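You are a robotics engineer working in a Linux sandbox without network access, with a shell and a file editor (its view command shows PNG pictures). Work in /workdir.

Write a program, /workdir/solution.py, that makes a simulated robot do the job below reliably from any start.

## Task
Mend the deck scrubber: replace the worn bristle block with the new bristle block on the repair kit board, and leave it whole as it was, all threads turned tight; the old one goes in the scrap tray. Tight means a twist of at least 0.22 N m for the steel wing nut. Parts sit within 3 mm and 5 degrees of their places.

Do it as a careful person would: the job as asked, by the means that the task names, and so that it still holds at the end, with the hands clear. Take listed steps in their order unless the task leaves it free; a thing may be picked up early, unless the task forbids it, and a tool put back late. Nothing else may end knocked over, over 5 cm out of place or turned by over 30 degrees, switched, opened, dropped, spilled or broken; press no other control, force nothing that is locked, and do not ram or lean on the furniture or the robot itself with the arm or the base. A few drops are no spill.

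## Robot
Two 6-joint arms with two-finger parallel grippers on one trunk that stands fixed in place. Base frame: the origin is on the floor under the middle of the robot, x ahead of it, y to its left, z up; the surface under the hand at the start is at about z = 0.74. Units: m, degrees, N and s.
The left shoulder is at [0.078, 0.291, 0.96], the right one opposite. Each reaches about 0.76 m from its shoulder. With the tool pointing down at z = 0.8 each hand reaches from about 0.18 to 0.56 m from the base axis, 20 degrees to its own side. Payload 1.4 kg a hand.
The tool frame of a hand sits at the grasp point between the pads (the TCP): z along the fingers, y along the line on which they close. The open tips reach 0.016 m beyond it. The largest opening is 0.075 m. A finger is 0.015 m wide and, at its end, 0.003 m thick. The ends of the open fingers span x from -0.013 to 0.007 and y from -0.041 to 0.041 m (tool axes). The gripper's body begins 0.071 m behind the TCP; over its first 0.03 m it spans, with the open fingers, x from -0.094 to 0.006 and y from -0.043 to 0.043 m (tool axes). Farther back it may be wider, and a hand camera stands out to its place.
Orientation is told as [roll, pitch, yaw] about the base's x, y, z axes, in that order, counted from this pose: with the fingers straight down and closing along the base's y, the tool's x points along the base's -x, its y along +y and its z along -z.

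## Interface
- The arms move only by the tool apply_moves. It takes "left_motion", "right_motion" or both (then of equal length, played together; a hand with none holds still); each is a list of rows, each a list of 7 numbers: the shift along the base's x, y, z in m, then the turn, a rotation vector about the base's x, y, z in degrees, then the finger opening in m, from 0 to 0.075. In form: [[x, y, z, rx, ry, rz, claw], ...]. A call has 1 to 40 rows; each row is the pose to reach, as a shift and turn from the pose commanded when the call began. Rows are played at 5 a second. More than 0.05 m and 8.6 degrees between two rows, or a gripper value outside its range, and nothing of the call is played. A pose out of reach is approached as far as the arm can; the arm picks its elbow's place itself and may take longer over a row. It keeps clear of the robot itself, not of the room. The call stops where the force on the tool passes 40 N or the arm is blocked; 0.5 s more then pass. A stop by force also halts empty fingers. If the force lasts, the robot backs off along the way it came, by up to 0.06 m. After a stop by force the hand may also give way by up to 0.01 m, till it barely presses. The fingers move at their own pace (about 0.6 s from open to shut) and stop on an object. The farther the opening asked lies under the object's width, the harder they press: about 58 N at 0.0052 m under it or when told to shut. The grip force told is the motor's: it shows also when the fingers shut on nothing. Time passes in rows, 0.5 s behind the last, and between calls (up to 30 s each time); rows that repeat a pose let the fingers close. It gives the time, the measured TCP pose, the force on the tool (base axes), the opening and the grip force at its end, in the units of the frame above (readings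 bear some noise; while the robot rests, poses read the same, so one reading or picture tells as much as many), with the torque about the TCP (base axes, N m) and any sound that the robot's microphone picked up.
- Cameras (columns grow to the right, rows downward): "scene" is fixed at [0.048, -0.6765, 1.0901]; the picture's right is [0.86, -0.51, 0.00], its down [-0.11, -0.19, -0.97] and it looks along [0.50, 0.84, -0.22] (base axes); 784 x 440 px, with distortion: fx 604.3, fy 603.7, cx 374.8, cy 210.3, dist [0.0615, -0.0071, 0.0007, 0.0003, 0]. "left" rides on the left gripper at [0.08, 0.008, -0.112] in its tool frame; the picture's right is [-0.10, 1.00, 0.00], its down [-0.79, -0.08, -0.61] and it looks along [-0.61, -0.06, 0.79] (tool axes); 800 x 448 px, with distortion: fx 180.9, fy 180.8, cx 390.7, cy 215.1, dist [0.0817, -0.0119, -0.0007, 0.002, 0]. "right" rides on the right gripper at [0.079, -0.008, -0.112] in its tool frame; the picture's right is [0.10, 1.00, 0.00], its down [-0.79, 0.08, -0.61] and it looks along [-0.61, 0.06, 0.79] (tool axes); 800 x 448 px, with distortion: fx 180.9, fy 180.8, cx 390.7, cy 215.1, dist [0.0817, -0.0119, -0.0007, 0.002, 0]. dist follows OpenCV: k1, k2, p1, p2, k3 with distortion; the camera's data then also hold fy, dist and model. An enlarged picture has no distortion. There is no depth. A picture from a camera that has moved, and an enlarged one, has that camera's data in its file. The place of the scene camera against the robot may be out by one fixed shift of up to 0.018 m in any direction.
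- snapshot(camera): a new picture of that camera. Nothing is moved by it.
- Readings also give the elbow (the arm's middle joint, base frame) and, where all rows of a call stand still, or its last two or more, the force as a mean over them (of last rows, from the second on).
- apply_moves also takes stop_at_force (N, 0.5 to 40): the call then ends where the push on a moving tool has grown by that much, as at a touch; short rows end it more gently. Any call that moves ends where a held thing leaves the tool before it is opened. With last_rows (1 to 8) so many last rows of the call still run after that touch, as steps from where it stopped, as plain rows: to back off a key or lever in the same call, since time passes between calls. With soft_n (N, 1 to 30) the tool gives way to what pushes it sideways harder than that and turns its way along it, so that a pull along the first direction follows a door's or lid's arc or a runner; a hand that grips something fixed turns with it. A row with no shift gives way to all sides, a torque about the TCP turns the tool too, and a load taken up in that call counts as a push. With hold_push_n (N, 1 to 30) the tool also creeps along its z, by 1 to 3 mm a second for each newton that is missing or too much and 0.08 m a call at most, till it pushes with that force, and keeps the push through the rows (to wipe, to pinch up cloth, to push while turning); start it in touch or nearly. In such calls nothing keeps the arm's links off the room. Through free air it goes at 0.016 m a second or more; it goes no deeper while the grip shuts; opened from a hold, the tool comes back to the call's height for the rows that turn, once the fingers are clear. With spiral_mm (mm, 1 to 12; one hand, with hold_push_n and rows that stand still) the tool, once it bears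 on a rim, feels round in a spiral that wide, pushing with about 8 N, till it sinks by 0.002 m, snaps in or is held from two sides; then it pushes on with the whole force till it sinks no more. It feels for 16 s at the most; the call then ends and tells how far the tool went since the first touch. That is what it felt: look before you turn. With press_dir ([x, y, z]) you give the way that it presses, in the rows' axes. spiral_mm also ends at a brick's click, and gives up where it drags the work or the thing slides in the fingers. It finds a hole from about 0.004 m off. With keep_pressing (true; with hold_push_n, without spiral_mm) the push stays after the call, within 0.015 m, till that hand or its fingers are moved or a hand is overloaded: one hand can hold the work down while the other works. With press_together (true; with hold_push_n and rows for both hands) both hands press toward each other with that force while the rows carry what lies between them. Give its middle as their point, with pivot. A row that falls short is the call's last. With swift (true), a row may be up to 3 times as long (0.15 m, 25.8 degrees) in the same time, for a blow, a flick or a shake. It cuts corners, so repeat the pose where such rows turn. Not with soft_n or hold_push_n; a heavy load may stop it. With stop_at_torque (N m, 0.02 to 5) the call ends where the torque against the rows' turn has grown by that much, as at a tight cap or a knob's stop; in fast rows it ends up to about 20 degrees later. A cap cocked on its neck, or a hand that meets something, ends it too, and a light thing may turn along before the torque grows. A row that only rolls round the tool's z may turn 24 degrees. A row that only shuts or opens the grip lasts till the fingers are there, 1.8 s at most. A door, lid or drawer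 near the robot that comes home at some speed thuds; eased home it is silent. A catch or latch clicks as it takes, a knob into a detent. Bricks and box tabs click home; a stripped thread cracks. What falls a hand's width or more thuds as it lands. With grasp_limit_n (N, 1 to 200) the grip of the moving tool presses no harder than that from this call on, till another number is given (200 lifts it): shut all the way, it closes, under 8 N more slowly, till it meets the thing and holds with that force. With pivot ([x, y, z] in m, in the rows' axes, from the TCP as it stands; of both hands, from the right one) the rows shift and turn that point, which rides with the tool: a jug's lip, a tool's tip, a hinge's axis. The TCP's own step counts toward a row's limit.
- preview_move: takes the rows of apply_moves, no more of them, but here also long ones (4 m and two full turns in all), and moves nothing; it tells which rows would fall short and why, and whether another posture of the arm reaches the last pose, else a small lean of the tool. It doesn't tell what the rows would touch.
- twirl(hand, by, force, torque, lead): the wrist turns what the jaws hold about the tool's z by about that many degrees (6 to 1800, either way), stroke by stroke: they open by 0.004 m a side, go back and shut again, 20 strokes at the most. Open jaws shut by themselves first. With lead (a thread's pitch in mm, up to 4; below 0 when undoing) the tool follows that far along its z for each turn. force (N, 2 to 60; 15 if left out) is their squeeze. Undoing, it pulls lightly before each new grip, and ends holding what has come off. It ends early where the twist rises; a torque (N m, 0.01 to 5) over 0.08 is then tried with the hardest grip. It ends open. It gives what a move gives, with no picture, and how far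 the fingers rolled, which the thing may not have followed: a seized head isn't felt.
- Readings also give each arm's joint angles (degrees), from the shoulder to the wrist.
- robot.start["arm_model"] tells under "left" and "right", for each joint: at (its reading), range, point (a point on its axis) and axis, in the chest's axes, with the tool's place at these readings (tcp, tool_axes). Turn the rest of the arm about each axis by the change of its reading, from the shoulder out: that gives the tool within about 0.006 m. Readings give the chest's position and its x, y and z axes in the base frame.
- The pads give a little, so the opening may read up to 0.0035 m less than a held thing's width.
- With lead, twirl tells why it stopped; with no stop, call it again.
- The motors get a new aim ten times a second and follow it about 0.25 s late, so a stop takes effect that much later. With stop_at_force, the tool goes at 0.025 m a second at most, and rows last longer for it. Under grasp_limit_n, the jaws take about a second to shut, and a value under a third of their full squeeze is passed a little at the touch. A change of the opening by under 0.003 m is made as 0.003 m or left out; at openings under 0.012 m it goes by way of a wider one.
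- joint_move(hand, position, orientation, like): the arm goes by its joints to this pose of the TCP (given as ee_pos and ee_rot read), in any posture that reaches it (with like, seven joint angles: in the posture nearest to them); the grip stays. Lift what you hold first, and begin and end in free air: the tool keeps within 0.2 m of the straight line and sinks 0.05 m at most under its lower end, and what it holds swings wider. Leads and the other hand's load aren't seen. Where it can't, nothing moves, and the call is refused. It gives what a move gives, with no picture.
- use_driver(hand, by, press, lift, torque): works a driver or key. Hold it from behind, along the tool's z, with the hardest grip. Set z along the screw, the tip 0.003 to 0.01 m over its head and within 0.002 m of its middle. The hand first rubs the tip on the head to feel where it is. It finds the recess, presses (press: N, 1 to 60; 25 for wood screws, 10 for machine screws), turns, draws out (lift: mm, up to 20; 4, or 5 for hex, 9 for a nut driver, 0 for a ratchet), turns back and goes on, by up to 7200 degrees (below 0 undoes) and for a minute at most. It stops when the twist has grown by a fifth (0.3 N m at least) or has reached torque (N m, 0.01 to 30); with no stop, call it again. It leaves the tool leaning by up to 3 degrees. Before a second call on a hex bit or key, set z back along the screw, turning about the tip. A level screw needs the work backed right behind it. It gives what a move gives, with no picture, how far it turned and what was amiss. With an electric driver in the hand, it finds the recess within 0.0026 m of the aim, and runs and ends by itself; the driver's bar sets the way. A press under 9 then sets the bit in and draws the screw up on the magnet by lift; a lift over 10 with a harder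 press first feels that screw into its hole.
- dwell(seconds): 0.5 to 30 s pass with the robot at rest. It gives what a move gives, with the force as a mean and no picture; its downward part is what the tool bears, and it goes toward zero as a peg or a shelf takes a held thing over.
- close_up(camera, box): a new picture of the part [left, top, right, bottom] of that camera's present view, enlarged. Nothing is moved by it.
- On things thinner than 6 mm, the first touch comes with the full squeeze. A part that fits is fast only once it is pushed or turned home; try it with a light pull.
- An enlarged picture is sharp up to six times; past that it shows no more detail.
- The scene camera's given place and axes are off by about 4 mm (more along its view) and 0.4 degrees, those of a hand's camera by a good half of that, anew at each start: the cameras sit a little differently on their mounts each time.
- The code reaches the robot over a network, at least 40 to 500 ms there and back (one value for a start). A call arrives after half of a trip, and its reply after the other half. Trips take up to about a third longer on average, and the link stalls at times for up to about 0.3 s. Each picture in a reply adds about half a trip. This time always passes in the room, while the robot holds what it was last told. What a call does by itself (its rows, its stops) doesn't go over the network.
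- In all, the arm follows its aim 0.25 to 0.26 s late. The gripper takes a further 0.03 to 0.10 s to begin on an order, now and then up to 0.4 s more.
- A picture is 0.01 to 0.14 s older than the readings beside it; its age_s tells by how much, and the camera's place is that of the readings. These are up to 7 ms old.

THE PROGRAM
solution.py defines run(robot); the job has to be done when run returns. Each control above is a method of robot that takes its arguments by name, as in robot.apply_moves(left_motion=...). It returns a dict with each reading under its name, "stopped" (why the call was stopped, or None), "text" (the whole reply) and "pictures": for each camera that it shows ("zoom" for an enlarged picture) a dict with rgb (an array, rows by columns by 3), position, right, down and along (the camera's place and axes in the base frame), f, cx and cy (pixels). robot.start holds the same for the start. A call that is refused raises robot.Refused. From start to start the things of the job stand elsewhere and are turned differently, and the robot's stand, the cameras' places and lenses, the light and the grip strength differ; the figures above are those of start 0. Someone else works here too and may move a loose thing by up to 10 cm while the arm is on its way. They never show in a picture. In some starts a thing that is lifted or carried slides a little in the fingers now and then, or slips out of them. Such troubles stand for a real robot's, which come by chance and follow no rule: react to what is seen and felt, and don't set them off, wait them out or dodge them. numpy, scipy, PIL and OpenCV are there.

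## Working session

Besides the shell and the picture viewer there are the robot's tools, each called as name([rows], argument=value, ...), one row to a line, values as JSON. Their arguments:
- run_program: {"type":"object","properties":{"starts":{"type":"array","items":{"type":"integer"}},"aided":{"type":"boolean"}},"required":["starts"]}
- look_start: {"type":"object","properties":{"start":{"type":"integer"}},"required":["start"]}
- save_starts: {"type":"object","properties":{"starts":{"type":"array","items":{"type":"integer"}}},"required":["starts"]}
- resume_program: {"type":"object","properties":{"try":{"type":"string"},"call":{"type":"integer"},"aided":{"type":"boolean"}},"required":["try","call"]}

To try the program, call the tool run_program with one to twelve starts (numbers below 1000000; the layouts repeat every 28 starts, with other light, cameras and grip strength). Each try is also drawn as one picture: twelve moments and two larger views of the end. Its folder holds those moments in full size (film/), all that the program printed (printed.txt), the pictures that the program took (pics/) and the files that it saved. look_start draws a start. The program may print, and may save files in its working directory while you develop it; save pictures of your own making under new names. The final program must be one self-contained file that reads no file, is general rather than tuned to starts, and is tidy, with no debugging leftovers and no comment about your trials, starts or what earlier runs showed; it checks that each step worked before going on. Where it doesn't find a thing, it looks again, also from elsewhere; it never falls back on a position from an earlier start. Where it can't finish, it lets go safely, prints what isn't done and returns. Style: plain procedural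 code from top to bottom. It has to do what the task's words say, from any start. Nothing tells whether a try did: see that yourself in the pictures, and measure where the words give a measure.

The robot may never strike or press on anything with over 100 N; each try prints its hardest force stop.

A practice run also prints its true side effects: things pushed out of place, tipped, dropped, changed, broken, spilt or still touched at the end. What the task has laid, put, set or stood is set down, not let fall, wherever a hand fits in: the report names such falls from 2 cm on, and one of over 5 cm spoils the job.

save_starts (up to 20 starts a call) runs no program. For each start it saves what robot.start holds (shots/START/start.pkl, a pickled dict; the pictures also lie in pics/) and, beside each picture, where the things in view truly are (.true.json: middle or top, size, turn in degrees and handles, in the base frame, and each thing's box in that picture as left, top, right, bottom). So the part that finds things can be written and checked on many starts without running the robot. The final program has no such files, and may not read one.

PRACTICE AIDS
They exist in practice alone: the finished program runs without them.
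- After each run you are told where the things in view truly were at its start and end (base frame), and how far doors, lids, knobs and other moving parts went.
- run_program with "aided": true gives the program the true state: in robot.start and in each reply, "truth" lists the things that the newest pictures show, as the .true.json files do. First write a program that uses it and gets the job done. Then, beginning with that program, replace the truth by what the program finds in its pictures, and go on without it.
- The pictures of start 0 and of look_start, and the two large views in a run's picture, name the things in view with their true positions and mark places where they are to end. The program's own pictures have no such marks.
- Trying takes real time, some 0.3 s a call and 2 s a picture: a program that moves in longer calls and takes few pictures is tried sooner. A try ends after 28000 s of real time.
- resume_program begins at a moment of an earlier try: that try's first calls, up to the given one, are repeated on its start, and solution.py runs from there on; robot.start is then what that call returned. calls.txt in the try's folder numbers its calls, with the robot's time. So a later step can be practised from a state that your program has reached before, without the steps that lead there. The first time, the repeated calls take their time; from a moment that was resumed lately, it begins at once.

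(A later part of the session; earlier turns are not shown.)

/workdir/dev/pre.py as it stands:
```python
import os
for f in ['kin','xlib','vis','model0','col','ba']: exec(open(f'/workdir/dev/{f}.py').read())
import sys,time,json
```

View /tmp/m.png

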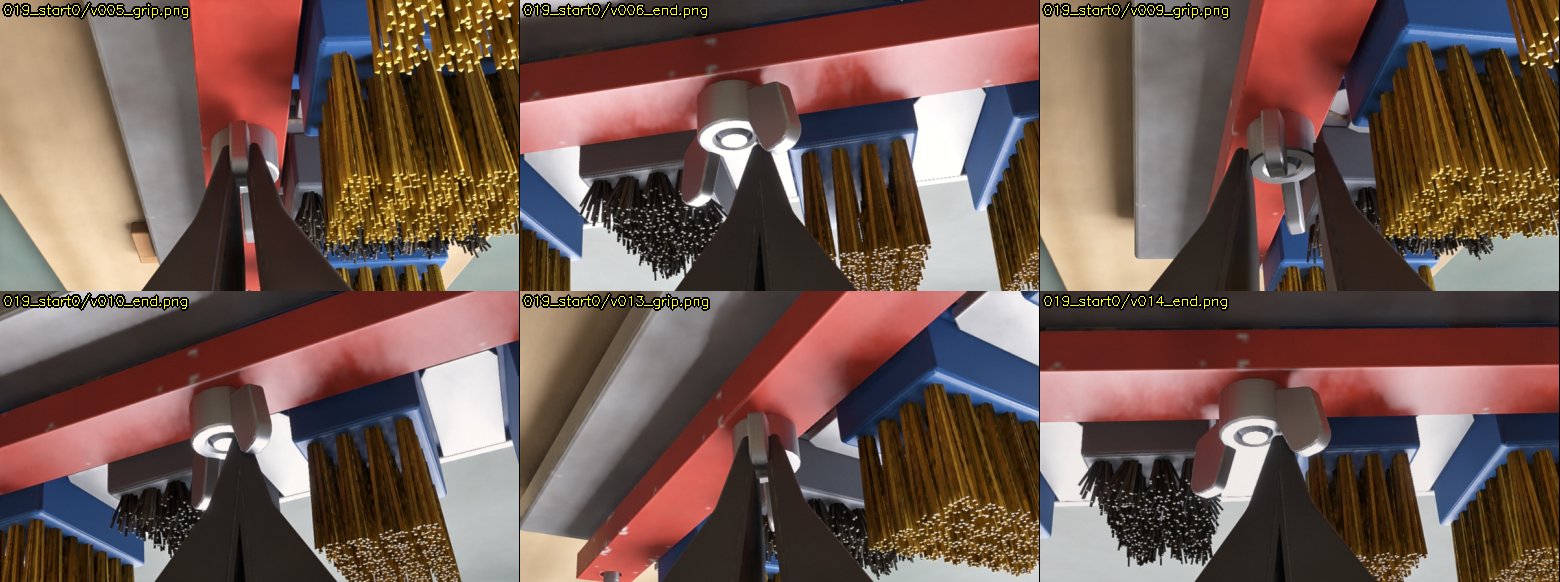

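```bash
cd /workdir; ls; ls dev/s runs; cat dev/s/a_math.py dev/s/b_model.py
```

```text
__pycache__
dev
pics
runs
shots
solution.py
start0
tab.py
dev/s:
a_math.py
b_model.py
c_vision.py
d_arm.py
e7.py
e8.py
mk.sh
ov.py
pre.py
t1.py
t2.py
t3.py
x_dbg.py

runs:
002_start1
004_start0
005_start0
006_start0
007_start1
007_start4
007_start9
008_start1
009_start1
010_start0
010_start1
010_start10
010_start11
010_start2
010_start3
010_start4
010_start5
010_start6
010_start7
010_start8
010_start9
011_start0
011_start3
012_start3
013_start0
014_start0
015_start0
016_start0
017_start0
018_start0
019_start0
from types import SimpleNamespace

import cv2
import numpy as np
from scipy.spatial import ConvexHull
from scipy.spatial.transform import Rotation


class Trouble(Exception):
    """A step did not work and cannot be put right."""


# ---------------------------------------------------------------- poses

DOWN = np.diag([-1.0, 1.0, -1.0])
FINGERTIP = (0, 0, 16)


def rotation(vector):
    return Rotation.from_rotvec(vector, degrees=True).as_matrix()


def rotation_vector(matrix):
    return Rotation.from_matrix(matrix).as_rotvec(degrees=True)


def pose(matrix=np.eye(3), point=(0, 0, 0)):
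    result = np.eye(4)
    result[:3, :3], result[:3, 3] = matrix, point
    return result


def inverse(T):
    return pose(T[:3, :3].T, -T[:3, :3].T @ T[:3, 3])


def carry(T, points):
    return np.asarray(points, float) @ T[:3, :3].T + T[:3, 3]


def place(x=0, y=0, z=0, yaw=0):
    return pose(rotation([0, 0, yaw]), (x, y, z))


def twist(six):
    return pose(rotation(six[3:]), six[:3])


def untwist(T):
    return np.r_[T[:3, 3], rotation_vector(T[:3, :3])]


def difference(A, B):
    """Shift and turn that lead from pose A to pose B, in the outer frame."""
    return np.r_[B[:3, 3] - A[:3, 3], rotation_vector(B[:3, :3] @ A[:3, :3].T)]


def moved(T, six):
    return pose(rotation(six[3:]) @ T[:3, :3], T[:3, 3] + six[:3])


def heading(T):
    return np.degrees(np.arctan2(T[1, 0], T[0, 0]))


def wrap(angle, period=360):
    return (angle + period / 2) % period - period / 2


def square(matrix):
    u, _, vt = np.linalg.svd(matrix)
    return u @ vt


def tool(point, yaw=0, lean=0, roll=0, at=FINGERTIP):
    """Tool pose with its point `at` on `point`; the fingers' fins face `yaw` and the tips lead by `lean`."""
    R = rotation([0, 0, yaw]) @ rotation([roll, 0, 0]) @ rotation([0, -lean, 0]) @ DOWN
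    return pose(R, np.asarray(point, float) - R @ at)


# ---------------------------------------------------------------- arm kinematics

JOINTS = [0, 1, 3, 4, 5, 6]


def arm_model(start, name):
    model = start['arm_model'][name]
    chest = pose(square(np.array(start['chest axes']).T), np.array(start['chest position']) * 1000)
    axes = np.array(model['axis'])[JOINTS] @ chest[:3, :3].T
    return SimpleNamespace(
        rest=np.array(model['at'])[JOINTS], limits=np.array(model['range'])[JOINTS],
        points=carry(chest, np.array(model['point'])[JOINTS] * 1000), axes=axes / np.linalg.norm(axes, axis=1)[:, None],
        tool=chest @ pose(square(np.array(model['tool_axes']).T), np.array(model['tcp']) * 1000))


def forward(arm, angles):
    """Tool pose at these joint angles, and its change per degree of each joint."""
    T, axes, points = np.eye(4), [], []
    for R, axis, point in zip(rotation(arm.axes * (angles - arm.rest)[:, None]), arm.axes, arm.points):
        axes.append(T[:3, :3] @ axis)
        points.append(carry(T, point))
        T = T @ pose(R, point - R @ point)
    T = T @ arm.tool
    return T, np.vstack([np.radians(np.cross(axes, T[:3, 3] - points)).T, np.transpose(axes)])


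def backward(arm, goal, angles, margin=0):
    """Joint angles for a tool pose, and by how much they miss it."""
    weight = np.array([1, 1, 1, 3, 3, 3])
    for _ in range(40):
        T, J = forward(arm, angles)
        miss = difference(T, goal) * weight
        if np.linalg.norm(miss) < 0.01:
            break
        J = J * weight[:, None]
        step = np.linalg.solve(J.T @ J + 0.003 * np.eye(6), J.T @ miss)
        angles = np.clip(angles + step * min(1, 20 / np.abs(step).max()), *(arm.limits + [margin, -margin]).T)
    return angles, np.linalg.norm(miss)


# ---------------------------------------------------------------- shapes, as lists of convex solids

def solid(points, colour='', edges=True):
    points = np.asarray(points, float)
    hull = ConvexHull(points)
    normals = hull.equations[:, :3]
    found = [(*np.delete(corners, k), i, j) for i, corners in enumerate(hull.simplices)
             for k, j in enumerate(hull.neighbors[i]) if j > i and normals[i] @ normals[j] < 0.99999]
    a, b, i, j = np.transpose(found)
    return SimpleNamespace(
        points=points, planes=np.unique(hull.equations.round(5) + 0.0, axis=0), colour=colour, edges=edges,
        a=points[a], b=points[b], left=normals[i], right=normals[j], sharp=(normals[i] * normals[j]).sum(1) < 0.85)


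def prism(outline, bottom, top, colour='', edges=True):
    return solid([(x, y, z) for z in (bottom, top) for x, y in outline], colour, edges)


def cuboid(x0, x1, y0, y1, bottom, top, colour='', edges=True):
    return prism([(x0, y0), (x1, y0), (x1, y1), (x0, y1)], bottom, top, colour, edges)


def post(y, rings, colour=''):
    turns = np.arange(20) * np.pi / 10
    return solid([(r * np.cos(t), y + r * np.sin(t), z) for r, z in rings for t in turns], colour)


def mirrored(half, y=0):
    return [(x, y + side * width) for x, width in half for side in (-1, 1)]


def block_shape(colour, bristles, height):
    """Origin under the middle of the flange; x points to the end that goes in first."""
    tufts = [(x, y, z) for z, half in ((23.85, [(-19, 15.5), (38, 15.5)]), (height, [(-20.5, 17.5), (39.5, 17.5)]))
             for x, y in mirrored(half)]
    return [prism(mirrored([(-40, 21.5), (37, 21.5), (40, 18.5)]), 0, 5.6, colour),
            cuboid(-20.2, 38.9, -16.45, 16.45, 5.6, 23.85, colour), solid(tufts, bristles, False)]


def finger_shape(opening, margin=0.0):
    """Both fingers in the tool frame: their ends alone, or with a margin the whole gripper as a screen."""
    end = [(6.3, 0.33, 15.6), (6.3, 1.4, 16.1), (6.3, 3, 15.6), (-5.7, 0.33, 15.6), (-5.7, 3, 15.6),
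           (6.5, 2.1, -10), (6.5, 7.4, -10), (-32, 2.1, -10), (-32, 4.1, -10)]
    root = end[5:] + [(7, 4, -71), (7, 23, -55), (-95, 4, -71), (-75, 21, -55)]
    pad = np.array([(x, y, z) for x in (-1, 1) for y in (-1, 1) for z in (-1, 1)]) * margin
    pieces = [(np.array(piece)[:, None] + pad).reshape(-1, 3) for piece in ([end, root] if margin else [end])]
    return [solid((piece + (0, opening / 2, 0)) * (1, side, 1), 'dark', not margin) for piece in pieces for side in (-1, 1)]


PLATE_TOP, BAR_SEAT, BAR_THICK, STUD_TOP, PIN_Y = 11.8, 17.5, 10.95, 39.5, 113.0
SLOTS, SEATED_X, TRAY = (-84, -28, 28, 84), 34.0, (29, 235)
NUT_SEAT = BAR_SEAT + BAR_THICK

HOLDER = [cuboid(-35.9, 77.8, -122, 122, 0, PLATE_TOP), cuboid(74, 78.7, -122, 122, PLATE_TOP, 21.5),
          post(0, [(4, PLATE_TOP), (4, STUD_TOP - 1.5), (2.8, STUD_TOP)])]
HOLDER += [post(y, [(3, PLATE_TOP), (3, 31.6), (1.9, 33.7)]) for y in (-PIN_Y, PIN_Y)]
HOLDER += [prism(mirrored(half, y), bottom, top) for y in (-112, -56, 0, 56, 112) for half, bottom, top in (
    ([(21.1, 7.6), (25, 9.7), (74, 9.7)], 18.7, 21.45), ([(14.1, 2.8), (18.3, 5.8), (74, 5.8)], PLATE_TOP, 18.7))]
BOARD = [cuboid(-91.1, 118.2, -310, 310, -9, 0, 'wood'), cuboid(-47, 105, 174, 296, 0, 29, 'orange', False)]
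BOARD += [cuboid(x, x + a, side * 123.65 + side * b, side * 131.2, 0, 5.9) for side in (-1, 1)
          for x, a, b in ((-45, 7.55, -23.85), (-45, 31.4, 0), (87.85, -7.55, -23.85), (87.85, -31.4, 0))]
BAR = [cuboid(-11, 11, -122, 122, 0, BAR_THICK, 'red')]
NUT = [post(0, [(8.5, 0), (8.5, 10.5)])]
NUT += [solid([(x, side * r, z) for x in (-1.9, 1.9) for r, z in ((7.5, 2.5), (7.5, 10.5), (12.7, 20.3), (17.5, 20.5), (19.5, 18), (18.2, 7))])
        for side in (-1, 1)]
NEW_BLOCK, WORN_BLOCK = block_shape('blue', 'gold', 53.5), block_shape('grey', 'black', 35.5)
```

```bash
cd /workdir/dev/s; cat c_vision.py d_arm.py
```

```text
# ---------------------------------------------------------------- fitting shapes to a picture
# A scene is a list of (shape, pose in the camera's frame).

WORK_VIEW, TIP_VIEW = [220, 70, 560, 260], [315, 150, 465, 234]
SHADES = dict(red=(16, -7, -9), blue=(-8, -2, 10), gold=(9, 1, -10), orange=(18, -2, -16), wood=(6, 0, -6),
              grey=(-5, -5, -3), black=(-5, -5, -5), dark=(-10, -10, -10))
HUES = dict(red=(358, 12, 0.22, 1.1), orange=(21, 11, 0.42, 1.1), gold=(43, 12, 0.55, 1.1),
            blue=(216, 16, 0.38, 1.1), wood=(38, 24, 0.06, 0.48))


def project(view, points):
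    depth = np.maximum(points[..., 2], 0.1)
    x, y = points[..., 0] / depth, points[..., 1] / depth
    if 'dist' in view:
        k1, k2, p1, p2, k3 = view['dist']
        r2 = x * x + y * y
        gain = 1 + r2 * (k1 + r2 * (k2 + r2 * k3))
        x, y = x * gain + 2 * p1 * x * y + p2 * (r2 + 2 * x * x), y * gain + p1 * (r2 + 2 * y * y) + 2 * p2 * x * y
        x = np.where(r2 > 5.5, 1e3, x)
    return np.stack([view['cx'] + view['f'] * x, view['cy'] + view.get('fy', view['f']) * y], -1)


def camera_pose(view):
    return pose(square(np.array([view['right'], view['down'], view['along']]).T), np.array(view['position']) * 1000)


def in_picture(view, points, border=4):
    pixels, (height, width) = project(view, points), view['rgb'].shape[:2]
    return (points[..., 2] > 20) & (pixels >= border).all(-1) & (pixels < (width - border, height - border)).all(-1)


def tint(view, colour):
    """How much each pixel looks like this colour, from 0 to 1."""
    if 'hsv' not in view:
        view['hsv'] = cv2.cvtColor(cv2.GaussianBlur(view['rgb'].astype(np.float32) / 255, (0, 0), 0.8), cv2.COLOR_RGB2HSV)
    if colour not in view:
        hue, saturation, value = cv2.split(view['hsv'])
        middle, width, low, high = HUES[colour]
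        ramps = ((width - np.abs(wrap(hue - middle))) / 6, (saturation - low) / 0.1, (high - saturation) / 0.1, (value - 0.12) / 0.06)
        view[colour] = np.clip(np.array(ramps) + 0.5, 0, 1).prod(0)
    return view[colour]


def lookup(image, pixels):
    u, v = np.rint(pixels[..., 0]).astype(int), np.rint(pixels[..., 1]).astype(int)
    height, width = image.shape
    return np.where((u >= 0) & (u < width) & (v >= 0) & (v < height), image[v.clip(0, height - 1), u.clip(0, width - 1)], 0)


def trace(scene, rays, shrink=0.0):
    """Depth (in ray lengths) and colour of the first solid on each ray from the camera."""
    depth, colour = np.full(len(rays), np.inf), np.full(len(rays), '', 'U8')
    for shape, T in scene:
        eye, local = inverse(T)[:3, 3], rays @ T[:3, :3]
        for body in shape:
            slope = body.planes[:, :3] @ local.T
            cut = -(body.planes[:, :3] @ eye + body.planes[:, 3] + shrink)[:, None] / np.where(slope == 0, 1e-12, slope)
            enter, leave = np.where(slope < 0, cut, 0).max(0), np.where(slope >= 0, cut, np.inf).min(0)
            hit = (enter < leave) & (enter < depth)
            depth[hit], colour[hit] = enter[hit], body.colour
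    return depth, colour


def outline(view, shape, T, screens, gap=6):
    """Points along the visible edges of a shape, and the edges' directions, in the shape's frame."""
    eye, starts, ends = inverse(T)[:3, 3], [], []
    for body in shape:
        if body.edges:
            left, right = ((body.left * (eye - body.a)).sum(1) > 0), ((body.right * (eye - body.a)).sum(1) > 0)
            drawn = (left != right) | (left & right & body.sharp)
            starts.append(body.a[drawn])
            ends.append(body.b[drawn])
    starts, along = np.vstack(starts), np.vstack(ends) - np.vstack(starts)
    lengths = np.linalg.norm(along, axis=1)
    counts = np.ceil(lengths / 0.7).astype(int)
    edge = np.repeat(np.arange(len(counts)), counts)
    stride = along[edge] / counts[edge, None]
    points = starts[edge] + stride * (np.arange(len(edge)) - (np.cumsum(counts) - counts)[edge] + 0.5)[:, None]
    run = np.linalg.norm(project(view, carry(T, points + stride)) - project(view, carry(T, points)), axis=1)
    seen = np.diff(np.cumsum(run * in_picture(view, carry(T, points))) // gap, prepend=0) > 0
    seen[seen] = trace([(shape, T)] + screens, carry(T, points[seen]), 0.2)[0] >= 1
    return points[seen], (along / lengths[:, None])[edge[seen]]


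def rays_through(view, pixels):
    return np.c_[(pixels - (view['cx'], view['cy'])) / view['f'], np.ones(len(pixels))]


def nearest_edges(view, scene, points, directions, reach):
    """For each outline point of the scene's first shape: the picture's edge near it, the way across, and a weight.

    Far off, only the step in colour that the scene foretells counts; close by, any edge that is not against it."""
    if 'smooth' not in view:
        view['smooth'] = cv2.GaussianBlur(np.sqrt(view['rgb'].astype(np.float32) / 255), (0, 0), 0.7)
    pixels = project(view, carry(scene[0][1], points))
    along = project(view, carry(scene[0][1], points + 0.1 * directions)) - pixels
    along /= np.linalg.norm(along, axis=1)[:, None] + 1e-12
    across = along[:, ::-1] * (-1, 1)
    sides = trace(scene, rays_through(view, np.vstack([pixels + 2 * across, pixels - 2 * across])))[1]
    foretold = np.subtract(*np.array([SHADES.get(side, (0, 0, 0)) for side in sides]).reshape(2, -1, 3)) / 100
    size = np.linalg.norm(foretold, axis=1)

    steps = np.arange(-reach - 1.5, reach + 1.51, 0.5)
    grid = pixels[:, None] + steps[:, None] * across[:, None]
    profile = sum(cv2.remap(view['smooth'], (grid + k * along[:, None]).astype(np.float32), None, cv2.INTER_LINEAR,
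                            borderMode=cv2.BORDER_REPLICATE) for k in range(-2, 3))
    change, steps = (profile[:, 4:] - profile[:, :-4]) / 10, steps[3:-3]
    agreed = (change * foretold[:, None]).sum(-1) / (size[:, None] + 1e-9)
    grey = change.mean(-1)
    strength = np.sqrt(grey ** 2 + 3 * ((change - grey[..., None]) ** 2).sum(-1)) * (agreed > -0.004)
    if reach > 4 and np.mean(size > 0.05) > 0.15:
        strength = 1.7 * agreed.clip(0) * (size > 0.05)[:, None]

    before, peak, after = strength[:, :-2], strength[:, 1:-1], strength[:, 2:]
    merit = np.where((peak >= before) & (peak > after), peak * np.exp(-0.5 * (steps / (0.7 * reach)) ** 2), 0)
    best = np.arange(len(points)), merit.argmax(1)
    before, peak, after = before[best], peak[best], after[best]
    offset = steps[best[1]] + 0.5 * np.clip(0.5 * (before - after) / np.minimum(before - 2 * peak + after, -1e-9), -1, 1)
    return pixels + offset[:, None] * across, across, (merit[best] > 0) * np.clip((peak - 0.004) / 0.03, 0, 1)


def fit(view, shape, T, screens, reaches=(8, 5, 3, 2), spread=(20, 20, 20, 10, 10, 10), rigid=False):
    """Pull a shape onto the picture's edges; `spread` is how far (mm, degrees) it may be from T in its own axes.

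    With `rigid`, the screens move along with it. Gives the pose, the share of the visible outline that lies on edges,
    and the number of points on that outline."""
    first, stiffness = T, np.diag(1 / np.square(spread, dtype=float))
    for reach in reaches:
        shift = T @ inverse(first) if rigid else np.eye(4)
        others = [(other, where if other[0].colour == 'dark' else shift @ where) for other, where in screens]
        points, directions = outline(view, shape, T, others, 10 if reach > 4 else 6)
        if len(points) < 8:
            return first, 0.0, 0
        found, across, weight = nearest_edges(view, [(shape, T)] + others, points, directions, reach)
        for power in (1, 1, 2, 2):
            misses = [((project(view, carry(T @ twist(step), points)) - found) * across).sum(1)
                      for step in np.eye(7, 6, -1) * 0.01]
            J = (np.array(misses[1:]) - misses[0]).T / 0.01
            trust = weight / (1 + (misses[0] / (0.3 * reach)) ** 2) ** power
            T = T @ twist(-np.linalg.solve(J.T @ (J * trust[:, None]) + stiffness,
                                           J.T @ (trust * misses[0]) + stiffness @ untwist(inverse(first) @ T)))
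    return T, np.mean(np.minimum(2 * weight, 1) * np.exp(-0.5 * (misses[0] / 0.7) ** 2)), len(points)


def colour_patches(view, scene, step=8):
    """Rays through the coloured parts of a scene, by colour."""
    height, width = view['rgb'].shape[:2]
    rays = rays_through(view, np.mgrid[step / 2:width:step, step / 2:height:step].reshape(2, -1).T)
    colours = trace(scene, rays)[1]
    patches = {colour: rays[colours == colour] for colour in ('red', 'blue', 'gold', 'orange')}
    return {colour: patch[::1 + len(patch) // 90] for colour, patch in patches.items() if len(patch) >= 5}


def swing_onto_colours(view, scene, span):
    """The small turn of the camera that lays the scene's colours best onto the picture's."""
    patches, R = colour_patches(view, scene), np.eye(3)
    for reach, roll in ((span, 0.7 * span), (span / 6, 0.3 * span)):
        grid = np.linspace(-reach, reach, 19)
        turns = np.stack(np.meshgrid(grid, grid, np.linspace(-roll, roll, 5)), -1).reshape(-1, 3)
        tried = rotation(turns) @ R
        score = sum(lookup(tint(view, colour), project(view, rays @ tried.transpose(0, 2, 1))).mean(1)
                    for colour, rays in patches.items())
        R = tried[(score - 0.002 * np.linalg.norm(turns, axis=1)).argmax()]
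    return pose(R)


def transformed(shape, T):
    return [solid(carry(T, body.points), body.colour, body.edges) for body in shape]


# ---------------------------------------------------------------- the hands: where they truly are, and moving them
# All goals are true tool poses in the holder's frame. Each hand learns from its own camera by how much its joints
# read wrong and where the holder stands (its `belief`: six joint offsets, then the holder's x, y, z and yaw).

def read_pose(reply, name):
    R = Rotation.from_euler('xyz', reply[name + '_ee_rot'], degrees=True).as_matrix() @ DOWN
    return pose(R, np.array(reply[name + '_ee_pos']) * 1000)


def new_hand(job, name, holder):
    hand = SimpleNamespace(name=name, job=job, arm=arm_model(job.reply, name), command=read_pose(job.reply, name), claw=75.0,
                           belief=np.r_[np.zeros(6), holder], doubt=np.diag(np.square([1.5] * 3 + [3] * 3 + [20, 20, 5, 4])),
                           trim=np.zeros(6), mount=None)
    hand.goal, hand.last_seen = true_pose(hand), angles(hand)
    return hand


def angles(hand):
    return np.array(hand.job.reply[hand.name + '_joint angles'])[JOINTS]


def opening(hand):
    return hand.job.reply[hand.name + '_gripper_width'] * 1000


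def true_pose(hand, belief=None):
    belief = hand.belief if belief is None else belief
    error = inverse(forward(hand.arm, angles(hand))[0]) @ forward(hand.arm, angles(hand) + belief[:6])[0]
    return inverse(place(*belief[6:])) @ read_pose(hand.job.reply, hand.name) @ error


def rows_through(hand, goals, step, turn):
    """Rows that lead through the goals in steps of at most `step` mm and `turn` degrees."""
    joints, last, rows = angles(hand) + hand.belief[:6], hand.command, []
    for goal in goals:
        wanted = place(*hand.belief[6:]) @ goal
        joints = backward(hand.arm, wanted, joints)[0]
        target = moved(wanted @ inverse(forward(hand.arm, joints)[0]) @ forward(hand.arm, joints - hand.belief[:6])[0], hand.trim)
        leg = difference(last, target)
        count = int(max(1, np.ceil(np.linalg.norm(leg[:3]) / step - 0.05), np.ceil(np.linalg.norm(leg[3:]) / turn - 0.05)))
        rows += [moved(last, leg * (k + 1) / count) for k in range(count)]
        last = target
    hand.goal = goals[-1]
    return rows


def play(motions, **options):
    """Play lists of commanded poses, one list per hand. Tells why the robot stopped early, if it did."""
    job, count = motions[0][0].job, max(len(rows) for _, rows in motions)
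    for first in range(0, count, 40):
        for hand, rows in motions:
            part = [rows[min(k, len(rows) - 1)] for k in range(first, min(first + 40, count))]
            options[hand.name + '_motion'] = [
                [*map(float, difference(hand.command, row) / (1000, 1000, 1000, 1, 1, 1)), float(hand.claw) / 1000] for row in part]
            hand.command = part[-1]
        job.reply = job.robot.apply_moves(**options)
        raw(motions)
        if job.reply['stopped']:
            for hand, _ in motions:
                hand.command, hand.goal, hand.trim = read_pose(job.reply, hand.name), true_pose(hand), np.zeros(6)
            return job.reply['stopped']
    return None


def move(hand, *goals, step=10, turn=6, **options):
    return play([(hand, rows_through(hand, goals, step, turn))], **options)


def travel(hand, *goals):
    hand.trim = np.zeros(6)
    stopped = move(hand, *goals, step=35, turn=8)
    lag = difference(read_pose(hand.job.reply, hand.name), hand.command)
    if np.linalg.norm(lag[:3]) > 9 or np.linalg.norm(lag[3:]) > 4:
        note('RESYNC', lag, hand.job.reply['text'][:300])
        hand.command = read_pose(hand.job.reply, hand.name)
    return stopped


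def jaws(hand, claw, **options):
    hand.claw = claw
    play([(hand, [hand.command] * 3)], **options)
    return opening(hand)


def settle(hand, within=0.6, axes=(1, 1, 1), tries=6):
    """Creep up on the last goal, which the soft joints miss by some millimetres. Tells how far off it still is."""
    for attempt in range(tries + 1):
        miss = difference(true_pose(hand), hand.goal) * np.r_[axes, 1, 1, 1]
        if VERBOSE: note('   miss', miss)
        if np.linalg.norm(miss[:3]) < within or attempt == tries:
            return np.linalg.norm(miss[:3])
        hand.trim += 0.35 * (miss.reshape(2, 3) @ place(*hand.belief[6:])[:3, :3].T).ravel()
        move(hand, hand.goal)


def picture(hand, box=WORK_VIEW):
    return dict(hand.job.robot.close_up(camera=hand.name, box=box)['pictures']['zoom'])


def calibrate(hand):
    """Find the open fingertips in the hand's picture, which tells how the camera sits on its mount."""
    view, shape = picture(hand, TIP_VIEW), finger_shape(75)
    given = inverse(camera_pose(view)) @ read_pose(hand.job.reply, hand.name)
    fits = [fit(view, shape, given @ place(x, y), [], (14, 8, 5, 3, 2), (4, 4, 4, 0.1, 0.1, 0.1))
            for x in (-3, 0, 3) for y in (-3, 0, 3)]
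    hand.mount, score, _ = max(fits, key=lambda found: found[1])
    note('mount', hand.name, untwist(inverse(given) @ hand.mount), score)
    return score > 0.3


def screens(hand, view, without=()):
    """Everything that may hide something from this hand's camera."""
    job = hand.job
    parts = [(part.shape, view['frame'] @ part.pose) for name, part in job.parts.items() if name not in without]
    return parts + [(BOARD, view['frame']), (finger_shape(opening(hand), 1.5), hand.mount)]


def register(job, view, frame, hand_screen):
    """Fit the holder and all that sits fast on it, first along with the board, which it stands a little loose on."""
    fixed = [body for part in job.parts.values() if part.fixed for body in transformed(part.shape, part.pose)]
    loose = [part for part in job.parts.values() if not part.fixed]
    hiding = lambda T: [(part.shape, T @ part.pose) for part in loose] + hand_screen
    frame = fit(view, fixed + BOARD, frame, hiding(frame), (20, 12, 7), rigid=True)[0]
    return fit(view, fixed, frame, hiding(frame) + [(BOARD, frame)], (5, 3, 2, 2), rigid=True)


def look(hand, span=0):
    """Take a picture and bring the hand's belief into line with how the holder shows in it."""
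    job, view = hand.job, picture(hand)
    view['frame'] = expected = hand.mount @ inverse(true_pose(hand))
    if span:
        expected = swing_onto_colours(view, screens(hand, view), span) @ expected
    fits = []
    for x, y in ((0, 0), (0, 5), (0, -5), (5, 0), (-5, 0), (0, 12), (0, -12), (10, 0), (-10, 0)):
        fits.append(register(job, view, expected @ place(x, y), [(finger_shape(opening(hand), 1.5), hand.mount)]))
        frame, view['score'], count = max(fits, key=lambda found: found[1])
        if len(fits) >= 3 and view['score'] > 0.5:
            break
    seen = inverse(frame) @ hand.mount
    note('look', hand.name, difference(true_pose(hand), seen), np.array([f[1] for f in fits]), count)
    if view['score'] > 0.42:
        view['frame'] = frame
        learn(hand, seen)
    record(hand, view)
    return view


def learn(hand, seen):
    """One step of a Kalman filter, from a tool pose that was seen."""
    hand.doubt += np.diag(np.r_[0.15 + 0.01 * np.abs(angles(hand) - hand.last_seen), np.zeros(4)] ** 2)
    hand.last_seen, before = angles(hand), hand.belief
    for _ in range(3):
        now = true_pose(hand)
        J = np.array([difference(now, true_pose(hand, hand.belief + step)) for step in np.eye(10) * 0.01]).T / 0.01
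        gain = hand.doubt @ J.T @ np.linalg.inv(J @ hand.doubt @ J.T + np.diag([0.1 ** 2] * 6))
        hand.belief = before + gain @ (difference(now, seen) + J @ (hand.belief - before))
    hand.doubt = hand.doubt - gain @ J @ hand.doubt
```

```bash
cd /workdir/dev/s; cat x_dbg.py e8.py pre.py mk.sh ov.py
```

```text
import pickle
np.set_printoptions(precision=2, suppress=True, linewidth=170)
LOG = []; VERBOSE = False
NOTES = open('notes.txt', 'w') if 'glob' not in dir() else None
def note(*a):
    print(*[(round(float(v), 2) if isinstance(v, (float, np.floating)) else v) for v in a], file=NOTES, flush=True)
def draw(view, scene, scale=1):
    im = cv2.resize(view['rgb'][..., ::-1], None, fx=scale, fy=scale, interpolation=cv2.INTER_CUBIC)
    for i, (shape, T) in enumerate(scene):
        if not any(b.edges for b in shape): continue
        P, _ = outline(view, shape, T, scene[:i] + scene[i + 1:], gap=3)
        col = [(0, 255, 0), (255, 255, 0), (255, 0, 255), (0, 255, 255)][i % 4]
        for u, v in (project(view, carry(T, P)) + 0.5) * scale - 0.5:
            im[int(round(v)):int(round(v)) + scale, int(round(u)):int(round(u)) + scale] = col
    return im
def record(hand, view, tag=''):
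    job = hand.job
    ok, jpg = cv2.imencode('.png', view['rgb'])
    LOG.append(dict(tag=tag, hand=hand.name, png=jpg, view={k: view[k] for k in ('f', 'cx', 'cy', 'frame', 'score', 'position', 'right', 'down', 'along') if k in view}, mount=hand.mount, w=opening(hand),
                    parts={k: (p.pose.copy(), p.fixed) for k, p in job.parts.items()}, t=job.reply['time'], belief=hand.belief.copy()))
RAW = []
def raw(motions):
    for hand, _ in motions: RAW.append(dict(hand=hand.name, arm=hand.arm, cmd=hand.command.copy(), r={k: v for k, v in hand.job.reply.items() if k not in ('pictures', 'truth')}))
def dump():
    pickle.dump(RAW, open('raw.pkl', 'wb'))
    pickle.dump(LOG, open('log.pkl', 'wb'))
def shot(hand, tag, box=WORK_VIEW):
    v = picture(hand, box); v['frame'] = hand.mount @ inverse(true_pose(hand))
    cv2.imwrite(f'v{len(LOG):03d}_{tag}.png', v['rgb'][..., ::-1]); record(hand, v, tag); return v
def scene_shot(job, P, w, tag):
    if not hasattr(job, 'sc'): job.sc = job.robot.snapshot(camera='scene')['pictures']['scene']
    c = carry(inverse(camera_pose(job.sc)) @ job.TH, P); u, v = project(job.sc, c); k = job.sc['f'] * w / c[2] / 2
    r = job.robot.close_up(camera='scene', box=[int(x) for x in (max(0, u - k), max(0, v - k * .56), min(784, u + k), min(440, v + k * .56))])
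    job.n = getattr(job, 'n', 0) + 1
    cv2.imwrite(f's{job.n:03d}_{tag}.png', r['pictures']['zoom']['rgb'][..., ::-1]); return r
def truth(job, name, cam='scene'):
    r = job.robot.snapshot(camera=cam)
    return [(carry(inverse(job.TH), np.array(t['centre']) * 1000), t['yaw'], t.get('size')) for t in r['truth'] if t['name'] == name]
def show(hand, tag=''):
    r = hand.job.reply; n = hand.name; R = place(*hand.belief[6:])[:3, :3]
    note(tag, 't', r['time'], 'tip', carry(true_pose(hand), FINGERTIP), 'yaw', wrap(heading(true_pose(hand)) + 180), 'tau', taus(hand), 'lag', R.T @ difference(read_pose(r, n), hand.command)[:3], 'F', R.T @ r[n + '_ft_force'], 'M', R.T @ r[n + '_moment'], 'w', opening(hand), r[n + '_finger_force'], r['stopped'] or '', r.get('sound') or '')
def part(shape, T, fixed=True):
    return SimpleNamespace(shape=shape, pose=T, fixed=fixed)
def begin(robot, hands=('left', 'right')):
    job = SimpleNamespace(robot=robot, reply=robot.start)
    b = [t for t in robot.start['truth'] if t['name'] == 'clamp bar'][0]
    holder = np.r_[np.array(b['centre'][:2]) * 1000, 749, b['yaw'] + 90]; job.TH = place(*holder)
    job.parts = dict(holder=part(HOLDER, place()), bar=part(BAR, place(z=BAR_SEAT)), nut=part(NUT, place(z=NUT_SEAT), False))
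    for y in SLOTS: job.parts['worn' if y == -28 else y] = part(WORN_BLOCK if y == -28 else NEW_BLOCK, place(SEATED_X, y, PLATE_TOP))
    job.left, job.right = new_hand(job, 'left', holder), new_hand(job, 'right', holder)
    for h, sg in ((job.left, 1), (job.right, -1)):
        h.park = inverse(job.TH) @ tool((300, 330 * sg, 950), 0, 10); travel(h, h.park)
    for h, sg in ((job.right, -1), (job.left, 1)):
        if h.name not in hands: continue
        travel(h, tool((-63, 150 * sg, 195), 0, 25)); calibrate(h)
        travel(h, tool((-40, 40 * sg, 110), 0, 20)); look(h, 7); look(h)
        if sg < 0: travel(h, h.park)
    return job
def keep(job):
    pickle.dump(state_of(job), open('state.pkl', 'wb'))
def taus(hand):
    r = hand.job.reply; J = forward(hand.arm, angles(hand))[1]
    return np.degrees(J[:3].T / 1000) @ r[hand.name + '_ft_force'] + J[3:].T @ r[hand.name + '_moment']
NUT_VIEW = [320, 150, 470, 234]
def see_nut(hand, z0=NUT_SEAT, yaws=range(0, 180, 15), box=NUT_VIEW):
    job = hand.job; view = picture(hand, box); view['frame'] = hand.mount @ inverse(true_pose(hand))
    scr = screens(hand, view, ['nut'])
    fits = [fit(view, NUT, view['frame'] @ place(z=z0, yaw=a), scr, (10, 6, 3, 2), (.3, .3, 3, .1, .1, 10)) for a in yaws]
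    T, s, n = max(fits, key=lambda f: f[1]); job.parts['nut'].pose = N = inverse(view['frame']) @ T
    record(hand, view, 'nut'); note('nut', N[:3, 3], heading(N), s, n)
    return N
def run(robot):
    job = begin(robot, ('left',)); L = job.left
    mz = lambda: job.reply['left_moment'][2]
    def sweep(z, angles):
        out = []
        for a in angles:
            move(L, G(z, a)); out.append('%d:%.0f/%.2f/%.1f' % (a, wrap(heading(true_pose(L)) + 180), mz(), opening(L)))
            if job.reply['stopped']: note(job.reply['stopped']); break
        note(' '.join(out)); return a
    G = lambda z, a=0: tool((0, 0, z), a, 27)
    travel(L, G(80, -80)); look(L); jaws(L, 22); zn = NUT_SEAT
    for k in range(3):
        move(L, G(zn + 40, -80)); look(L); settle(L, 1); look(L)
        t = truth(job, 'steel wing nut', 'left')[0]; note(t); zn = t[0][2] - 10.5; a0 = wrap(t[1] + 45, 180) - 45
        if a0 < -115: break
        a0 = max(a0, -85)
        move(L, G(zn + 24, a0)); move(L, G(zn + 6, a0), step=4); settle(L); show(L, 'down'); jaws(L, 0); show(L, 'grip'); shot(L, 'grip', NUT_VIEW)
        a = sweep(zn + 6, [a for a in [-70, -60] + list(range(-50, 0, 4)) + [0, 15, 30, 35, 40, 45, 50, 55, 60, 70, 80, 90] if a > a0])
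        shot(L, 'end', NUT_VIEW); jaws(L, 22); move(L, G(zn + 45, a)); travel(L, G(80, 0), G(80, -80))
    note(truth(job, 'steel wing nut', 'left')[0])
    dump()
import glob, sys, time, json
for f in ['a_math.py','b_model.py','c_vision.py','d_arm.py']+sorted(glob.glob('/workdir/dev/s/[ef]_*.py'))+['x_dbg.py']:
    exec(open(f if f[0]=='/' else '/workdir/dev/s/'+f).read())
def load(run):
    log=pickle.load(open(glob.glob(f'/workdir/runs/{run}/log.pkl')[0],'rb'))
    return log
def view_of(e):
    v=dict(e['view']); v['rgb']=cv2.imdecode(e['png'],1); return v
def shape_of(k):
    return dict(holder=HOLDER,board=BOARD,bar=BAR,nut=NUT,worn=WORN_BLOCK).get(k,NEW_BLOCK)
def scene_of(e,frame=None):
    frame=e['view']['frame'] if frame is None else frame
    return [(shape_of(k),frame@p[0]) for k,p in e['parts'].items() if k!='board']+[(BOARD,frame)]+[(finger_shape(e['w'],1.5),e['mount'])]
def sheet(ims,cols,out='/tmp/m.png',width=None):
    ims=list(ims)
    if width: ims=[cv2.resize(i,(width,int(i.shape[0]*width/i.shape[1])),interpolation=cv2.INTER_AREA) for i in ims]
    while len(ims)%cols: ims.append(np.zeros_like(ims[0]))
    cv2.imwrite(out,np.vstack([np.hstack(ims[i:i+cols]) for i in range(0,len(ims),cols)]))
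def label(im,t):
    im=np.ascontiguousarray(im); cv2.putText(im,str(t),(3,16),0,0.55,(0,0,0),3); cv2.putText(im,str(t),(3,16),0,0.55,(0,255,255),1); return im
def job_of(e): return SimpleNamespace(parts={k:part(shape_of(k),*p) for k,p in e['parts'].items() if k!='board'})
def look_off(e,v,start): return register(job_of(e),v,start,[(finger_shape(e['w'],1.5),e['mount'])])
def resid_img(e,v,T,scale=2):
    im=cv2.resize(v['rgb'][...,::-1],None,fx=scale,fy=scale,interpolation=cv2.INTER_CUBIC); sc=scene_of(e,T)
    for i,(sh,W) in enumerate(sc[:-1]):
        o=sc[:i]+sc[i+1:]; P,D=outline(v,sh,W,o,6)
        if not len(P): continue
        q,n,w=nearest_edges(v,[(sh,W)]+o,P,D,3); p=project(v,carry(W,P))
        for a,b,ww in zip(p,q,w):
            A=((a+.5)*scale-.5); B=A+(b-a)*scale*5
            if ww>0.2: cv2.line(im,tuple(A.round().astype(int)),tuple(B.round().astype(int)),(0,255,0) if np.linalg.norm(b-a)<0.6 else (255,0,255),1)
            cv2.circle(im,tuple(A.round().astype(int)),1,(0,255,0) if ww>0.2 else (255,128,0),-1)
    return im
#!/bin/bash
cd /workdir/dev/s; cat a_math.py b_model.py c_vision.py d_arm.py $(ls e_*.py f_*.py 2>/dev/null) x_dbg.py "$@" > /workdir/solution.py; python3 -m py_compile /workdir/solution.py
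exec(open('/workdir/dev/s/pre.py').read())
log=load(sys.argv[1]); idx=[int(i) for i in sys.argv[2:]]
sheet([label(draw(view_of(log[i]),scene_of(log[i])),f"{i} {log[i]['hand']} {log[i]['tag']} t={log[i]['t']} {log[i]['view'].get('score',0):.2f}") for i in idx],2)
```

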